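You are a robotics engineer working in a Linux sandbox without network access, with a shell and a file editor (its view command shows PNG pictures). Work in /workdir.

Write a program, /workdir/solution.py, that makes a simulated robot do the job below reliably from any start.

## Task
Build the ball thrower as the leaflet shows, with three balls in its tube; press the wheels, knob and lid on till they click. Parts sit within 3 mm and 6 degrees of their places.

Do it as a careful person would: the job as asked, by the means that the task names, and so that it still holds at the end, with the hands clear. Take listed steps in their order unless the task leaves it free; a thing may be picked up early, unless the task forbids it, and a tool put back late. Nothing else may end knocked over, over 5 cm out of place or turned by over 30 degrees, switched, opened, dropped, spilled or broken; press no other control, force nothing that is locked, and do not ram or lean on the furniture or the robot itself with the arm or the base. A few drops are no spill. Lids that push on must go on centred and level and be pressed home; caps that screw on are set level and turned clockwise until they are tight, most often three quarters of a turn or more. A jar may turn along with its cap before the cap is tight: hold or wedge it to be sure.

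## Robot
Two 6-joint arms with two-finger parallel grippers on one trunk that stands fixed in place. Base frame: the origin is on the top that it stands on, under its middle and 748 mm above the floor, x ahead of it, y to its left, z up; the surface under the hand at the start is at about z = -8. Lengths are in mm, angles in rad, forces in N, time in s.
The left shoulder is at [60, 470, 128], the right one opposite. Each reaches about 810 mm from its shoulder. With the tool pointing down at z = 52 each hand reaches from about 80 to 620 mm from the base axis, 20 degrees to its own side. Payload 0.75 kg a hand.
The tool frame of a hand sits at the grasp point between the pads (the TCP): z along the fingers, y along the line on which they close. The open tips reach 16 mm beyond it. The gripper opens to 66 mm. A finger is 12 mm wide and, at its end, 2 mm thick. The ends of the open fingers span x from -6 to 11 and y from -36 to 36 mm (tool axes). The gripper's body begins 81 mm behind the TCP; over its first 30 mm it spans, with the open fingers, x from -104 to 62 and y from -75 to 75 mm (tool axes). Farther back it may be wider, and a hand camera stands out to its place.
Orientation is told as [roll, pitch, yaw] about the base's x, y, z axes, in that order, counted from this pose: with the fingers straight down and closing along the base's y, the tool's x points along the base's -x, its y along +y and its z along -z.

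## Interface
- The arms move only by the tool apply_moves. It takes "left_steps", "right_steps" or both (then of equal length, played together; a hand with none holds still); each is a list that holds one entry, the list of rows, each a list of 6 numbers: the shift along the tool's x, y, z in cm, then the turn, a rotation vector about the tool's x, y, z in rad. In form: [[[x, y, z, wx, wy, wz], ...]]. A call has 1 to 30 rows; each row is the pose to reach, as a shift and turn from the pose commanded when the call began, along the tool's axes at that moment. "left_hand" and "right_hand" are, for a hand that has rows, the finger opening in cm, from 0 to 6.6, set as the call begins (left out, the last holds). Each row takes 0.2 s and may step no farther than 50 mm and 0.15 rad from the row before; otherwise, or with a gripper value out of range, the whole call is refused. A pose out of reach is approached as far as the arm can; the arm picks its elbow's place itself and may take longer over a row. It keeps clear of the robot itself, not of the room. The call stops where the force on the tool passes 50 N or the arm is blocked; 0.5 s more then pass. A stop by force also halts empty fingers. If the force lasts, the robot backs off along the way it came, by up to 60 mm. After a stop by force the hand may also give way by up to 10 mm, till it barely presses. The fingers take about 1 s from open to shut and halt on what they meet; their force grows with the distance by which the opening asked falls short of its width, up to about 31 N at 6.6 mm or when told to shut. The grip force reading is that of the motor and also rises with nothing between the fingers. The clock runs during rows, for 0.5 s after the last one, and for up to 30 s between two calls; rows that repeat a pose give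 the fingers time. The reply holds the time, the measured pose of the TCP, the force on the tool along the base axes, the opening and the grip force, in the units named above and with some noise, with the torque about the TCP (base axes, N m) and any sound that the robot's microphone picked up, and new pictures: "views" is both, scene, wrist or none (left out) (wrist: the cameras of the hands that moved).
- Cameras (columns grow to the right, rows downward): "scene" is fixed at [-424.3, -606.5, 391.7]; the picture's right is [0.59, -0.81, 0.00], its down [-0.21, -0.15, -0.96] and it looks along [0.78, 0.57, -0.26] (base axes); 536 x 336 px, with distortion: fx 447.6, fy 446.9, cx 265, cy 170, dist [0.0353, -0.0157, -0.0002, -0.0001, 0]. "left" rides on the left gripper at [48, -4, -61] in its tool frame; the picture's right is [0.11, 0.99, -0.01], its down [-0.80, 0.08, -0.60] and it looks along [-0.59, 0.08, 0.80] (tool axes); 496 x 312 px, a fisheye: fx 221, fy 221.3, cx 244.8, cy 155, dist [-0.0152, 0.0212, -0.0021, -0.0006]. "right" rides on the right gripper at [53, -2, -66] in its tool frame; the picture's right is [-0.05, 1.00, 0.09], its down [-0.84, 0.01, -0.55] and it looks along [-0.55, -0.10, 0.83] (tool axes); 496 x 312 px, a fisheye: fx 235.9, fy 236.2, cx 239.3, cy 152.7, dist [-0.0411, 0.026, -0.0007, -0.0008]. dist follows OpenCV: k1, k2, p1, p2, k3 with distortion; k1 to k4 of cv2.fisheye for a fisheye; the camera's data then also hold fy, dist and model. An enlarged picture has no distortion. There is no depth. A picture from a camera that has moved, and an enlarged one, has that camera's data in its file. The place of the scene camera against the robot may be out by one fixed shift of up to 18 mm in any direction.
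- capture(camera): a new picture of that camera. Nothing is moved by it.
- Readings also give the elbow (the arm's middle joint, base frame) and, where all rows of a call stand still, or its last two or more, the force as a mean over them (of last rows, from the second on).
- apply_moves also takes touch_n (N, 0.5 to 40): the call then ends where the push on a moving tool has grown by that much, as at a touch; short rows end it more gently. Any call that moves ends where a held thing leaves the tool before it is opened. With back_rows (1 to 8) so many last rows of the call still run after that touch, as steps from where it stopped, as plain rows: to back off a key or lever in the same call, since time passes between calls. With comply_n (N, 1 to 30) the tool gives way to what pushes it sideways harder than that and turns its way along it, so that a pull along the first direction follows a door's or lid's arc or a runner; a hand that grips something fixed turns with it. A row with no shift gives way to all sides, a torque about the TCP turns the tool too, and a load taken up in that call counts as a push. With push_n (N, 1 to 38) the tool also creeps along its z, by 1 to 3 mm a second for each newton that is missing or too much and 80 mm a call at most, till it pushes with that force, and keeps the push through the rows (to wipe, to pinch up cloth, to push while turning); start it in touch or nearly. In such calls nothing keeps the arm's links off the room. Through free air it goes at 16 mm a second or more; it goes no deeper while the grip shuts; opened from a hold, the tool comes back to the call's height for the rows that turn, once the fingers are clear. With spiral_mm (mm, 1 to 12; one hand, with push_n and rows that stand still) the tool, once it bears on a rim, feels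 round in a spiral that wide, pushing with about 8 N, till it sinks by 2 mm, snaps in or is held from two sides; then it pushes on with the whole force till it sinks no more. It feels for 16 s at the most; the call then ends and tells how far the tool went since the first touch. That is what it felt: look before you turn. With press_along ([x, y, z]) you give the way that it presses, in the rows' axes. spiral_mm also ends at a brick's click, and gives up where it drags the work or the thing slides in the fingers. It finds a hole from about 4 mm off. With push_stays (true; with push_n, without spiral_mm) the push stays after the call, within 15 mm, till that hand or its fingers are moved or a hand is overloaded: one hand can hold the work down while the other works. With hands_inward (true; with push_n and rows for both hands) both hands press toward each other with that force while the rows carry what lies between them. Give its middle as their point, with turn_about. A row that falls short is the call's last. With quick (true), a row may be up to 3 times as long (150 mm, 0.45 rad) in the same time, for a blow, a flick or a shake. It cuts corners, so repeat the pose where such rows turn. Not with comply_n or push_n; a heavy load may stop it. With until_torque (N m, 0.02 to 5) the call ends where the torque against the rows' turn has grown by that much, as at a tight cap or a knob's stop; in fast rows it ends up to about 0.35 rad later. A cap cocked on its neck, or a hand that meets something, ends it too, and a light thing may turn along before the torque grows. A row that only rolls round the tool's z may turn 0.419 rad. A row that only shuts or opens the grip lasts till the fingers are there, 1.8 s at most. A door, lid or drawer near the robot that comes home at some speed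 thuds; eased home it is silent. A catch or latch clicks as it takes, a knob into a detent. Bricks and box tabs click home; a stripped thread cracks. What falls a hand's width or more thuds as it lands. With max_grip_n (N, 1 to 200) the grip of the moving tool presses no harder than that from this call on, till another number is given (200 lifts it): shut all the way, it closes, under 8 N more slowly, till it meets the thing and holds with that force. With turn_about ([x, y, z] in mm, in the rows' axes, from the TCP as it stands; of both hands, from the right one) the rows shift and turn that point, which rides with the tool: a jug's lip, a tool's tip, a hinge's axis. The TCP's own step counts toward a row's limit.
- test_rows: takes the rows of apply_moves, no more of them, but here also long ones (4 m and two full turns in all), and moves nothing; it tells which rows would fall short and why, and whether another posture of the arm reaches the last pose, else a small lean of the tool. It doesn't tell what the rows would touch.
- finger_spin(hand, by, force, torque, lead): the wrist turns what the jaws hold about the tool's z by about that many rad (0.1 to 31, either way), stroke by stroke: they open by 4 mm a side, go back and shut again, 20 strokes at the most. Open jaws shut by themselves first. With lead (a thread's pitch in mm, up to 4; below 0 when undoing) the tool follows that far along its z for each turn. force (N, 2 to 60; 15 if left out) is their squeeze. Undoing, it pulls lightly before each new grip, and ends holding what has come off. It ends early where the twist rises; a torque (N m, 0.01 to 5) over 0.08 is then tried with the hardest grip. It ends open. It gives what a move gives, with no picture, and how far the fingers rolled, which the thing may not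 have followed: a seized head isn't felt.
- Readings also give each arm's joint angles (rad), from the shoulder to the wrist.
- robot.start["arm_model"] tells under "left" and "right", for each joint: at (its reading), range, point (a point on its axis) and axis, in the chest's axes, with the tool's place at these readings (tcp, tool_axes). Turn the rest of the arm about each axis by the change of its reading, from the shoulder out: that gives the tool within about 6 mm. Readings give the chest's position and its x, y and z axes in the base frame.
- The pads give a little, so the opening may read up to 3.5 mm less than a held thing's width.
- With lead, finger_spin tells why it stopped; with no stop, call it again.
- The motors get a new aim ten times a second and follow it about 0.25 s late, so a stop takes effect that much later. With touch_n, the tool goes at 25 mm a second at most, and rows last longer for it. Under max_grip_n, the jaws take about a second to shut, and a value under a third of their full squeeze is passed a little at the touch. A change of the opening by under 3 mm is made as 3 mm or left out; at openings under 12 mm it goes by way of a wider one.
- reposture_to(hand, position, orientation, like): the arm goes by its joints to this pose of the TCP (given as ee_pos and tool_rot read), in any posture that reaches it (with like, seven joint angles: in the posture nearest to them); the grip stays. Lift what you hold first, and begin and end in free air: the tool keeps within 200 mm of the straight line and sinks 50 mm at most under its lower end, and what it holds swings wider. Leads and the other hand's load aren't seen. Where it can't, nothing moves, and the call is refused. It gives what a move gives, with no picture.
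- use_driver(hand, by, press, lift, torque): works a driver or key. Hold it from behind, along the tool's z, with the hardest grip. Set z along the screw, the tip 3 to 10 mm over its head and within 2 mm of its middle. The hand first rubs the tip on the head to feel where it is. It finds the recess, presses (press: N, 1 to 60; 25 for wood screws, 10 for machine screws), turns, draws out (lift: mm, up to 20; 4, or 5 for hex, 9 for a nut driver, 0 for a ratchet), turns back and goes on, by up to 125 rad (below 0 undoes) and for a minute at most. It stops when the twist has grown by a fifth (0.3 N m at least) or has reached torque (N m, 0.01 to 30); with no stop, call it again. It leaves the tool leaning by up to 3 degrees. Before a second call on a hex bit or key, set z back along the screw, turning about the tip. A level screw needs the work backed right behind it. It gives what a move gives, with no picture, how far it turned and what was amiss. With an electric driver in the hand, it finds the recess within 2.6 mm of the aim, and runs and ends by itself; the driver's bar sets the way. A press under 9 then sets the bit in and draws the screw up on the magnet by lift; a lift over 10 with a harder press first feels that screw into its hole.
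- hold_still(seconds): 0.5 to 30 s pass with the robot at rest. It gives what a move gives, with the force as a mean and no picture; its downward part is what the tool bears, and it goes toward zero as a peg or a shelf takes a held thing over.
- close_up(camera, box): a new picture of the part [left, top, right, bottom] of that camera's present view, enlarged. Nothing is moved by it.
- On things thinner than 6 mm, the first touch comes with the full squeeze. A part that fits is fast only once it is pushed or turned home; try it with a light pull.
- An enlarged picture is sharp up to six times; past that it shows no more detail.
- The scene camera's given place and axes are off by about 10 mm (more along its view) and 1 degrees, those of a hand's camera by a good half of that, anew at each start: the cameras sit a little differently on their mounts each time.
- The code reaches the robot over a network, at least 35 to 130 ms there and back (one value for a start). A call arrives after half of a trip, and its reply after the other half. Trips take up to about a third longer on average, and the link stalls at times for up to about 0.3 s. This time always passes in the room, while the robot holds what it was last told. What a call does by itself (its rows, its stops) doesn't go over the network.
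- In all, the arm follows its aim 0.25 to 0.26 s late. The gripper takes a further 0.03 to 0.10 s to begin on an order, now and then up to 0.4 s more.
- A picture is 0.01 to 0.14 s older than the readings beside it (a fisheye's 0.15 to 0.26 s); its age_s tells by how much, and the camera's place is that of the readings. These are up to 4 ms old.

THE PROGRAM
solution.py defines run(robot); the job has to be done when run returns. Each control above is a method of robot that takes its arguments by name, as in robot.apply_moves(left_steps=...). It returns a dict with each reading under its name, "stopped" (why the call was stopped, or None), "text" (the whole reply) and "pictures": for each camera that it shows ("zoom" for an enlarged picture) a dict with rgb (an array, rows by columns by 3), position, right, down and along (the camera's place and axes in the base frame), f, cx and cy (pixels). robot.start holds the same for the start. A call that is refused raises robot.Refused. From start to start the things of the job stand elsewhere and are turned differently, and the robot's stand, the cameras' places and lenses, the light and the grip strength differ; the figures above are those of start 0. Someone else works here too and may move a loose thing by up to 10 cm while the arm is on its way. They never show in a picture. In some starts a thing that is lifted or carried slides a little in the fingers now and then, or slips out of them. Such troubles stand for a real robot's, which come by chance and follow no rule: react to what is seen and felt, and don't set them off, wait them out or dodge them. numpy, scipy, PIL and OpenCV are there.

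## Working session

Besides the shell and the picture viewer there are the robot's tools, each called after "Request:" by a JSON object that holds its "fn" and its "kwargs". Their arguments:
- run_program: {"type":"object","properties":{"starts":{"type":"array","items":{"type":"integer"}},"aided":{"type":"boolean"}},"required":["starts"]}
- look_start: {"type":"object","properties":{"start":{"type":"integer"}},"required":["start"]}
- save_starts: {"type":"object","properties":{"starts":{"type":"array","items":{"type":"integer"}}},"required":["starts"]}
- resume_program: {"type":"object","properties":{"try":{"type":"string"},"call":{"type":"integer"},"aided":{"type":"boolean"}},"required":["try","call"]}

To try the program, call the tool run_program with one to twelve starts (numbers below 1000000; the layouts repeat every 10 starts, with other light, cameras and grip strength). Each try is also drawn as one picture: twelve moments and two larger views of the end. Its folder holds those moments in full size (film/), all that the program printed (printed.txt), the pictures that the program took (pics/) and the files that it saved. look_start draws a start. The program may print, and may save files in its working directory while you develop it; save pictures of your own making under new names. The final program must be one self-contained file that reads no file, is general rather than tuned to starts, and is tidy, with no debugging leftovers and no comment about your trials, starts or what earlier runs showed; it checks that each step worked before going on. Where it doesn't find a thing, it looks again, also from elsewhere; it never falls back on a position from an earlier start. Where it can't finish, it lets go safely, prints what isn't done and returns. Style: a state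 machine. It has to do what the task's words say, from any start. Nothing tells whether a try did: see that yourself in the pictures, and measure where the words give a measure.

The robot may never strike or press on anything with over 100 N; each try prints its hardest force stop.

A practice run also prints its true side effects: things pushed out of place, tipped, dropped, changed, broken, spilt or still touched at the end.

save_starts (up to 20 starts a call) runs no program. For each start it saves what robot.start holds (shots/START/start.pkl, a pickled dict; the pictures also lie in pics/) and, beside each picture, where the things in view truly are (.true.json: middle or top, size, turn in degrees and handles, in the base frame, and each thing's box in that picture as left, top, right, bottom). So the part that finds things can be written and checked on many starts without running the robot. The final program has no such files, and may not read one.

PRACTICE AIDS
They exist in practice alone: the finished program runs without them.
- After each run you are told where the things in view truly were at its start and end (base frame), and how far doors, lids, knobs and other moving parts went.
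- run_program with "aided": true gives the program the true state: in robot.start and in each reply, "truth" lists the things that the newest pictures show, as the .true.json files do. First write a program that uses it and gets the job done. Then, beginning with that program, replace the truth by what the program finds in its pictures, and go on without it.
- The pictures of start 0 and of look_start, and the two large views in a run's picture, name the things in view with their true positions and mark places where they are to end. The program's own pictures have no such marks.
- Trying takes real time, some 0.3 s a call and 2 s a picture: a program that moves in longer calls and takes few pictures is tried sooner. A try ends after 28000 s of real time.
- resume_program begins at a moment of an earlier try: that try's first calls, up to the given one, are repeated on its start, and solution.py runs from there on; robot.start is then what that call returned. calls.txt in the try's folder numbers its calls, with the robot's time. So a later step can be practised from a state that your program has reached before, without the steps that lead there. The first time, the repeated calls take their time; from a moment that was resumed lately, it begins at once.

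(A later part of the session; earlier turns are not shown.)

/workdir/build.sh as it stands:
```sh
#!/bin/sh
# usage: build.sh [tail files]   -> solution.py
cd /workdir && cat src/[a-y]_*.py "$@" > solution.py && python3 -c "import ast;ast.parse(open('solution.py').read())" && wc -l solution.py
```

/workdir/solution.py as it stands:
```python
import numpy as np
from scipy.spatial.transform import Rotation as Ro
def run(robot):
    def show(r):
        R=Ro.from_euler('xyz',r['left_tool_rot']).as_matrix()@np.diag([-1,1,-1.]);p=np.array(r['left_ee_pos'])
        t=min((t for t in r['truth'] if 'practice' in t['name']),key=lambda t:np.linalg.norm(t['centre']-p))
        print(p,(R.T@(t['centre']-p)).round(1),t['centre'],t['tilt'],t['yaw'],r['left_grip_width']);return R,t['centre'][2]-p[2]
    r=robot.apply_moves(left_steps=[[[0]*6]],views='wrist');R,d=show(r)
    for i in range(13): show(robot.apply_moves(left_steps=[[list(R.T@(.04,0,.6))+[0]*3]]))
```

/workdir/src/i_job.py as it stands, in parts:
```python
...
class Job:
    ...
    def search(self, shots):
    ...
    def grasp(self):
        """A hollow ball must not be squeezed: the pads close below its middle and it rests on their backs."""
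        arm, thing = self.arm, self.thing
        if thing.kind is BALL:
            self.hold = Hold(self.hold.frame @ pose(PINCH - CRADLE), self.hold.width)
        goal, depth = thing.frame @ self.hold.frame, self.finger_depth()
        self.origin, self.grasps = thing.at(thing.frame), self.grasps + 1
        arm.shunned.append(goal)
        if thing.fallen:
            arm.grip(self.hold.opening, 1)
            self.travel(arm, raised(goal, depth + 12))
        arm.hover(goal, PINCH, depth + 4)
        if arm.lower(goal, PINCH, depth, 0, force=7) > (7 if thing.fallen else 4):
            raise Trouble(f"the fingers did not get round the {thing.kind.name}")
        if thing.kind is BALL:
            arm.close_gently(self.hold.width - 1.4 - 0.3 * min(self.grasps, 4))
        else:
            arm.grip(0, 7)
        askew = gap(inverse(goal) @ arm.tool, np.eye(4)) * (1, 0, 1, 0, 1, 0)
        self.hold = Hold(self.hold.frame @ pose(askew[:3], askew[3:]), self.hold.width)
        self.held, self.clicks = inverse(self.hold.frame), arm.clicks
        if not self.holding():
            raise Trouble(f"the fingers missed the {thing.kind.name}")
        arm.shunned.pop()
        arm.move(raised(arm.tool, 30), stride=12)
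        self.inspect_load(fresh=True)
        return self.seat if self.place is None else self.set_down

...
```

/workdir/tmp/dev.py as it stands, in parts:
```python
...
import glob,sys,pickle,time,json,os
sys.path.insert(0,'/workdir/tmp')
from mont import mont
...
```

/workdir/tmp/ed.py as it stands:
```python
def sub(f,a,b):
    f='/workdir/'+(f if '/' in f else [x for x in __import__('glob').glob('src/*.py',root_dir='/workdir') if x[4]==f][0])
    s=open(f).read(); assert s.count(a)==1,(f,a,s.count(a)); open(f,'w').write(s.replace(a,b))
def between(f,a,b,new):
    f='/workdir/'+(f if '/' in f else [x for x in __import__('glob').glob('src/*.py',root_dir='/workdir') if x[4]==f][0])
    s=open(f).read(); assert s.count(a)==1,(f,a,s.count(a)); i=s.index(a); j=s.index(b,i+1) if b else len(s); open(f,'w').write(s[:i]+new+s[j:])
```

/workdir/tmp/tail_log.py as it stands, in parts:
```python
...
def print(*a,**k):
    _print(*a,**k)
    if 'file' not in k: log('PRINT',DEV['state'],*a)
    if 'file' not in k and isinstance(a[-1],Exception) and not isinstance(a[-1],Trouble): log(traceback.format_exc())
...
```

Request:
{"fn": "resume_program", "kwargs": {"try": "042_start84", "call": 545, "aided": true}}

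```text
start 84: the program ran to its end; ended at 816 s after 14 calls; force stops 0; side effects: bt ball1 is still touched; picture: runs/047_start84/film.png
truly, at the start (base frame, mm): thrower base middle [374.0, 82.0, 57.0], turned -84.0 degrees; white ball chute middle [267.0, 309.0, 14.0], turned -99.0 degrees; wheel motor middle [165.0, -57.0, 24.0], turned -66.0 degrees; wheel motor middle [356.0, -214.0, 24.0], turned -66.0 degrees; orange ramp middle [162.0, 345.0, 21.0], turned -169.0 degrees; red wheel guard middle [485.0, -167.0, 38.0], turned 23.0 degrees; battery pack middle [433.0, -218.0, 20.0], turned -6.0 degrees; clear feed tube middle [271.0, 449.0, 59.0], turned -108.0 degrees; yellow practice ball middle [457.0, 481.0, 23.0], turned 22.0 degrees; yellow practice ball middle [440.0, 408.0, 23.0], turned 51.0 degrees; yellow practice ball middle [423.0, 335.0, 23.0], turned -69.0 degrees; green throwing wheel middle [295.0, -122.0, 3.0], turned -83.0 degrees; green throwing wheel middle [370.0, -120.0, 3.0], turned -83.0 degrees; white speed knob middle [343.0, 361.0, 4.0], turned -82.0 degrees; blue tube lid middle [357.0, 284.0, 3.0], turned -102.0 degrees; leaflet middle [635.0, 88.0, 118.0], turned -83.0 degrees
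truly, at the end (base frame, mm): thrower base middle [374.0, 82.0, 57.0], turned -84.0 degrees; white ball chute middle [267.0, 309.0, 14.0], turned -99.0 degrees; wheel motor middle [165.0, -57.0, 24.0], turned -66.0 degrees; wheel motor middle [356.0, -214.0, 24.0], turned -66.0 degrees; orange ramp middle [162.0, 345.0, 21.0], turned -169.0 degrees; red wheel guard middle [485.0, -167.0, 38.0], turned 23.0 degrees; battery pack middle [433.0, -218.0, 20.0], turned -6.0 degrees; clear feed tube middle [271.0, 449.0, 59.0], turned -108.0 degrees; yellow practice ball middle [450.0, 476.0, 23.0], turned 22.0 degrees; yellow practice ball middle [440.0, 403.0, 86.0], turned -52.0 degrees; yellow practice ball middle [419.0, 330.0, 23.0], turned -68.0 degrees; green throwing wheel middle [295.0, -122.0, 3.0], turned -83.0 degrees; green throwing wheel middle [370.0, -120.0, 3.0], turned -83.0 degrees; white speed knob middle [343.0, 361.0, 4.0], turned -82.0 degrees; blue tube lid middle [357.0, 284.0, 3.0], turned -102.0 degrees; ball holder middle [434.0, 403.0, 0.0], turned -102.0 degrees
[433.7 403.7  19.5] [-0.8 -0.7 -3.4] [434.0, 403.0, 23.0] 51 -57.0 38.0
[430.8 404.2  19.4] [-3.7 -0.7 -3.2] [434.0, 403.0, 23.0] 52 -52.0 37.7
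[428.8 404.3  20.6] [-5.6 -0.4 -2.9] [434.0, 403.0, 24.0] 51 -49.0 37.7
[430.6 404.1  26.5] [-4.8 -1.2 -0. ] [435.0, 402.0, 27.0] 48 -52.0 37.7
[431.7 404.1  33.4] [-4.5 -0.2 -0.2] [436.0, 403.0, 34.0] 47 -52.0 37.7
[431.5 404.7  37.8] [-4.8 -0.8 -0.8] [436.0, 403.0, 39.0] 47 -52.0 37.7
[432.1 404.7  44.4] [-5.2 -0.7 -0.1] [437.0, 403.0, 45.0] 47 -52.0 37.7
[432.3 404.6  49.9] [-5.  -0.7 -0.7] [437.0, 403.0, 51.0] 47 -52.0 37.7
[432.8 404.6  56.3] [-4.5 -0.7 -0.3] [437.0, 403.0, 57.0] 47 -52.0 37.7
[433.5 404.6  62.6] [-4.7 -0.7  0. ] [438.0, 403.0, 63.0] 47 -52.0 37.7
[433.6 404.3  68.8] [-4.7 -0.4 -0.8] [438.0, 403.0, 70.0] 47 -52.0 37.7
[433.6 404.7  74. ] [-4.7 -0.8 -0.6] [438.0, 403.0, 75.0] 47 -52.0 37.7
[435.4 404.4  80.3] [-4.8 -0.5 -0.3] [440.0, 403.0, 81.0] 47 -52.0 37.7
[435.3 404.2  85.6] [-4.9 -0.2  0. ] [440.0, 403.0, 86.0] 47 -52.0 37.7
```

```bash
cd /workdir && python3 - <<'E'
s=open('solution.py').read()
s=s[:s.index('    for i in range(13)')]+"""    show(robot.apply_moves(left_steps=[[list(R.T@(0.4,0,h))+[0]*3 for h in(1.9,2.4)]]))
    for i in range(3): show(robot.apply_moves(left_steps=[[list(R.T@(0,0,h))+[0]*3 for h in(1,2,3)]]))
"""
open('solution.py','w').write(s)
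E
```

```text
(no output)
```

Request:
{"fn": "resume_program", "kwargs": {"try": "042_start84", "call": 545, "aided": true}}

```text
start 84: the program ran to its end; ended at 810 s after 5 calls; force stops 0; side effects: bt ball1 is still touched; picture: runs/048_start84/film.png
truly, at the start (base frame, mm): thrower base middle [374.0, 82.0, 57.0], turned -84.0 degrees; white ball chute middle [267.0, 309.0, 14.0], turned -99.0 degrees; wheel motor middle [165.0, -57.0, 24.0], turned -66.0 degrees; wheel motor middle [356.0, -214.0, 24.0], turned -66.0 degrees; orange ramp middle [162.0, 345.0, 21.0], turned -169.0 degrees; red wheel guard middle [485.0, -167.0, 38.0], turned 23.0 degrees; battery pack middle [433.0, -218.0, 20.0], turned -6.0 degrees; clear feed tube middle [271.0, 449.0, 59.0], turned -108.0 degrees; yellow practice ball middle [457.0, 481.0, 23.0], turned 22.0 degrees; yellow practice ball middle [440.0, 408.0, 23.0], turned 51.0 degrees; yellow practice ball middle [423.0, 335.0, 23.0], turned -69.0 degrees; green throwing wheel middle [295.0, -122.0, 3.0], turned -83.0 degrees; green throwing wheel middle [370.0, -120.0, 3.0], turned -83.0 degrees; white speed knob middle [343.0, 361.0, 4.0], turned -82.0 degrees; blue tube lid middle [357.0, 284.0, 3.0], turned -102.0 degrees; leaflet middle [635.0, 88.0, 118.0], turned -83.0 degrees
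truly, at the end (base frame, mm): thrower base middle [374.0, 82.0, 57.0], turned -84.0 degrees; white ball chute middle [267.0, 309.0, 14.0], turned -99.0 degrees; wheel motor middle [165.0, -57.0, 24.0], turned -66.0 degrees; wheel motor middle [356.0, -214.0, 24.0], turned -66.0 degrees; orange ramp middle [162.0, 345.0, 21.0], turned -169.0 degrees; red wheel guard middle [485.0, -167.0, 38.0], turned 23.0 degrees; battery pack middle [433.0, -218.0, 20.0], turned -6.0 degrees; clear feed tube middle [271.0, 449.0, 59.0], turned -108.0 degrees; yellow practice ball middle [450.0, 476.0, 23.0], turned 22.0 degrees; yellow practice ball middle [439.0, 404.0, 123.0], turned -52.0 degrees; yellow practice ball middle [419.0, 330.0, 23.0], turned -68.0 degrees; green throwing wheel middle [295.0, -122.0, 3.0], turned -83.0 degrees; green throwing wheel middle [370.0, -120.0, 3.0], turned -83.0 degrees; white speed knob middle [343.0, 361.0, 4.0], turned -82.0 degrees; blue tube lid middle [357.0, 284.0, 3.0], turned -102.0 degrees; ball holder middle [434.0, 403.0, 0.0], turned -102.0 degrees
[433.7 403.7  19.5] [-0.8 -0.7 -3.4] [434.0, 403.0, 23.0] 51 -57.0 38.0
[432.8 403.7  32.2] [-2.4 -0.3 -0.6] [435.0, 403.0, 33.0] 48 -52.0 38.0
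[433.7 404.7  62. ] [-2.5 -0.3 -0.8] [436.0, 404.0, 63.0] 47 -52.0 38.0
[434.8 404.3  92.1] [-2.3  0.1 -0.7] [437.0, 404.0, 93.0] 47 -52.0 38.0
[436.  403.9 122.1] [-3.   0.7 -0.7] [439.0, 404.0, 123.0] 47 -52.0 38.0
```

```bash
cd /workdir
python3 - <<'E'
import sys;sys.path.insert(0,'/workdir/tmp')
from ed import *
sub('i','self.hold.width - 1.4 - 0.3 * min(self.grasps, 4)','self.hold.width - 2.0 - 0.3 * min(self.grasps, 3)')
E
./build.sh && python3 - <<'E'
import ast,re
s=open('/workdir/solution.py').read();t=ast.parse(s)
names=[n.name for n in ast.walk(t) if isinstance(n,(ast.FunctionDef,ast.ClassDef))]+[x.id for n in t.body if isinstance(n,ast.Assign) for x in ast.walk(n.targets[0]) if isinstance(x,ast.Name)]
print('unused',[n for n in names+['contextlib','functools','itertools','least_squares'] if len(re.findall(r'\b'+n+r'\b',s))<2])
print('longest',max(map(len,s.splitlines())),[l.strip() for l in s.splitlines() if re.search(r'truth|open\(|pickle|print\(|sleep',l)])
E
cp solution.py old/solution_v8.py
```

```text
1927 solution.py
unused ['least_squares']
longest 138 ['print("Trouble:", trouble)', 'print("Not done: " + ", ".join(step.kind.name for step in self.todo) if self.todo else "The ball thrower is built.")', 'print(f"The {step.kind.name} does not seem to be in its seat any more.")']
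```

```bash
cd /workdir && ls && cat build.sh && grep -n least_squares src/*.py && wc -l src/*.py
```

```text
build.sh
old
pics
runs
shots
solution.py
src
start0
tmp
#!/bin/sh
# usage: build.sh [tail files]   -> solution.py
cd /workdir && cat src/[a-y]_*.py "$@" > solution.py && python3 -c "import ast;ast.parse(open('solution.py').read())" && wc -l solution.py
src/a_geom.py:8:from scipy.optimize import least_squares
  266 src/a_geom.py
  182 src/b_vision.py
  152 src/c_kit.py
  156 src/d_kin.py
  149 src/e_arm.py
  268 src/f_find.py
  161 src/g_plan.py
  196 src/h_bench.py
  397 src/i_job.py
 1927 total
```

```bash
cd /workdir && sed -i '/^from scipy.optimize import least_squares$/d' src/a_geom.py && ./build.sh && cp solution.py old/solution_v8.py && head -20 solution.py && python3 -c "
import importlib.util
s=importlib.util.spec_from_file_location('s','solution.py');m=importlib.util.module_from_spec(s);s.loader.exec_module(m);print('ok')"; python3 -m pyflakes solution.py 2>&1 | head
```

```text
1926 solution.py
"""Builds the ball thrower of the leaflet with two arms, guided by the hand cameras."""
import contextlib
import functools
import itertools

import cv2
import numpy as np
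from scipy.spatial import ConvexHull

# ---------------------------------------------------------------- poses (4 x 4, mm and rad)

UP = np.array([0.0, 0.0, 1.0])


def turn(vector):
    return cv2.Rodrigues(np.asarray(vector, float))[0]


def turn_vector(rotation):
    axis = 0.5 * (rotation - rotation.T)[[2, 0, 1], [1, 2, 0]]
ok
python3.13: No module named pyflakes
```

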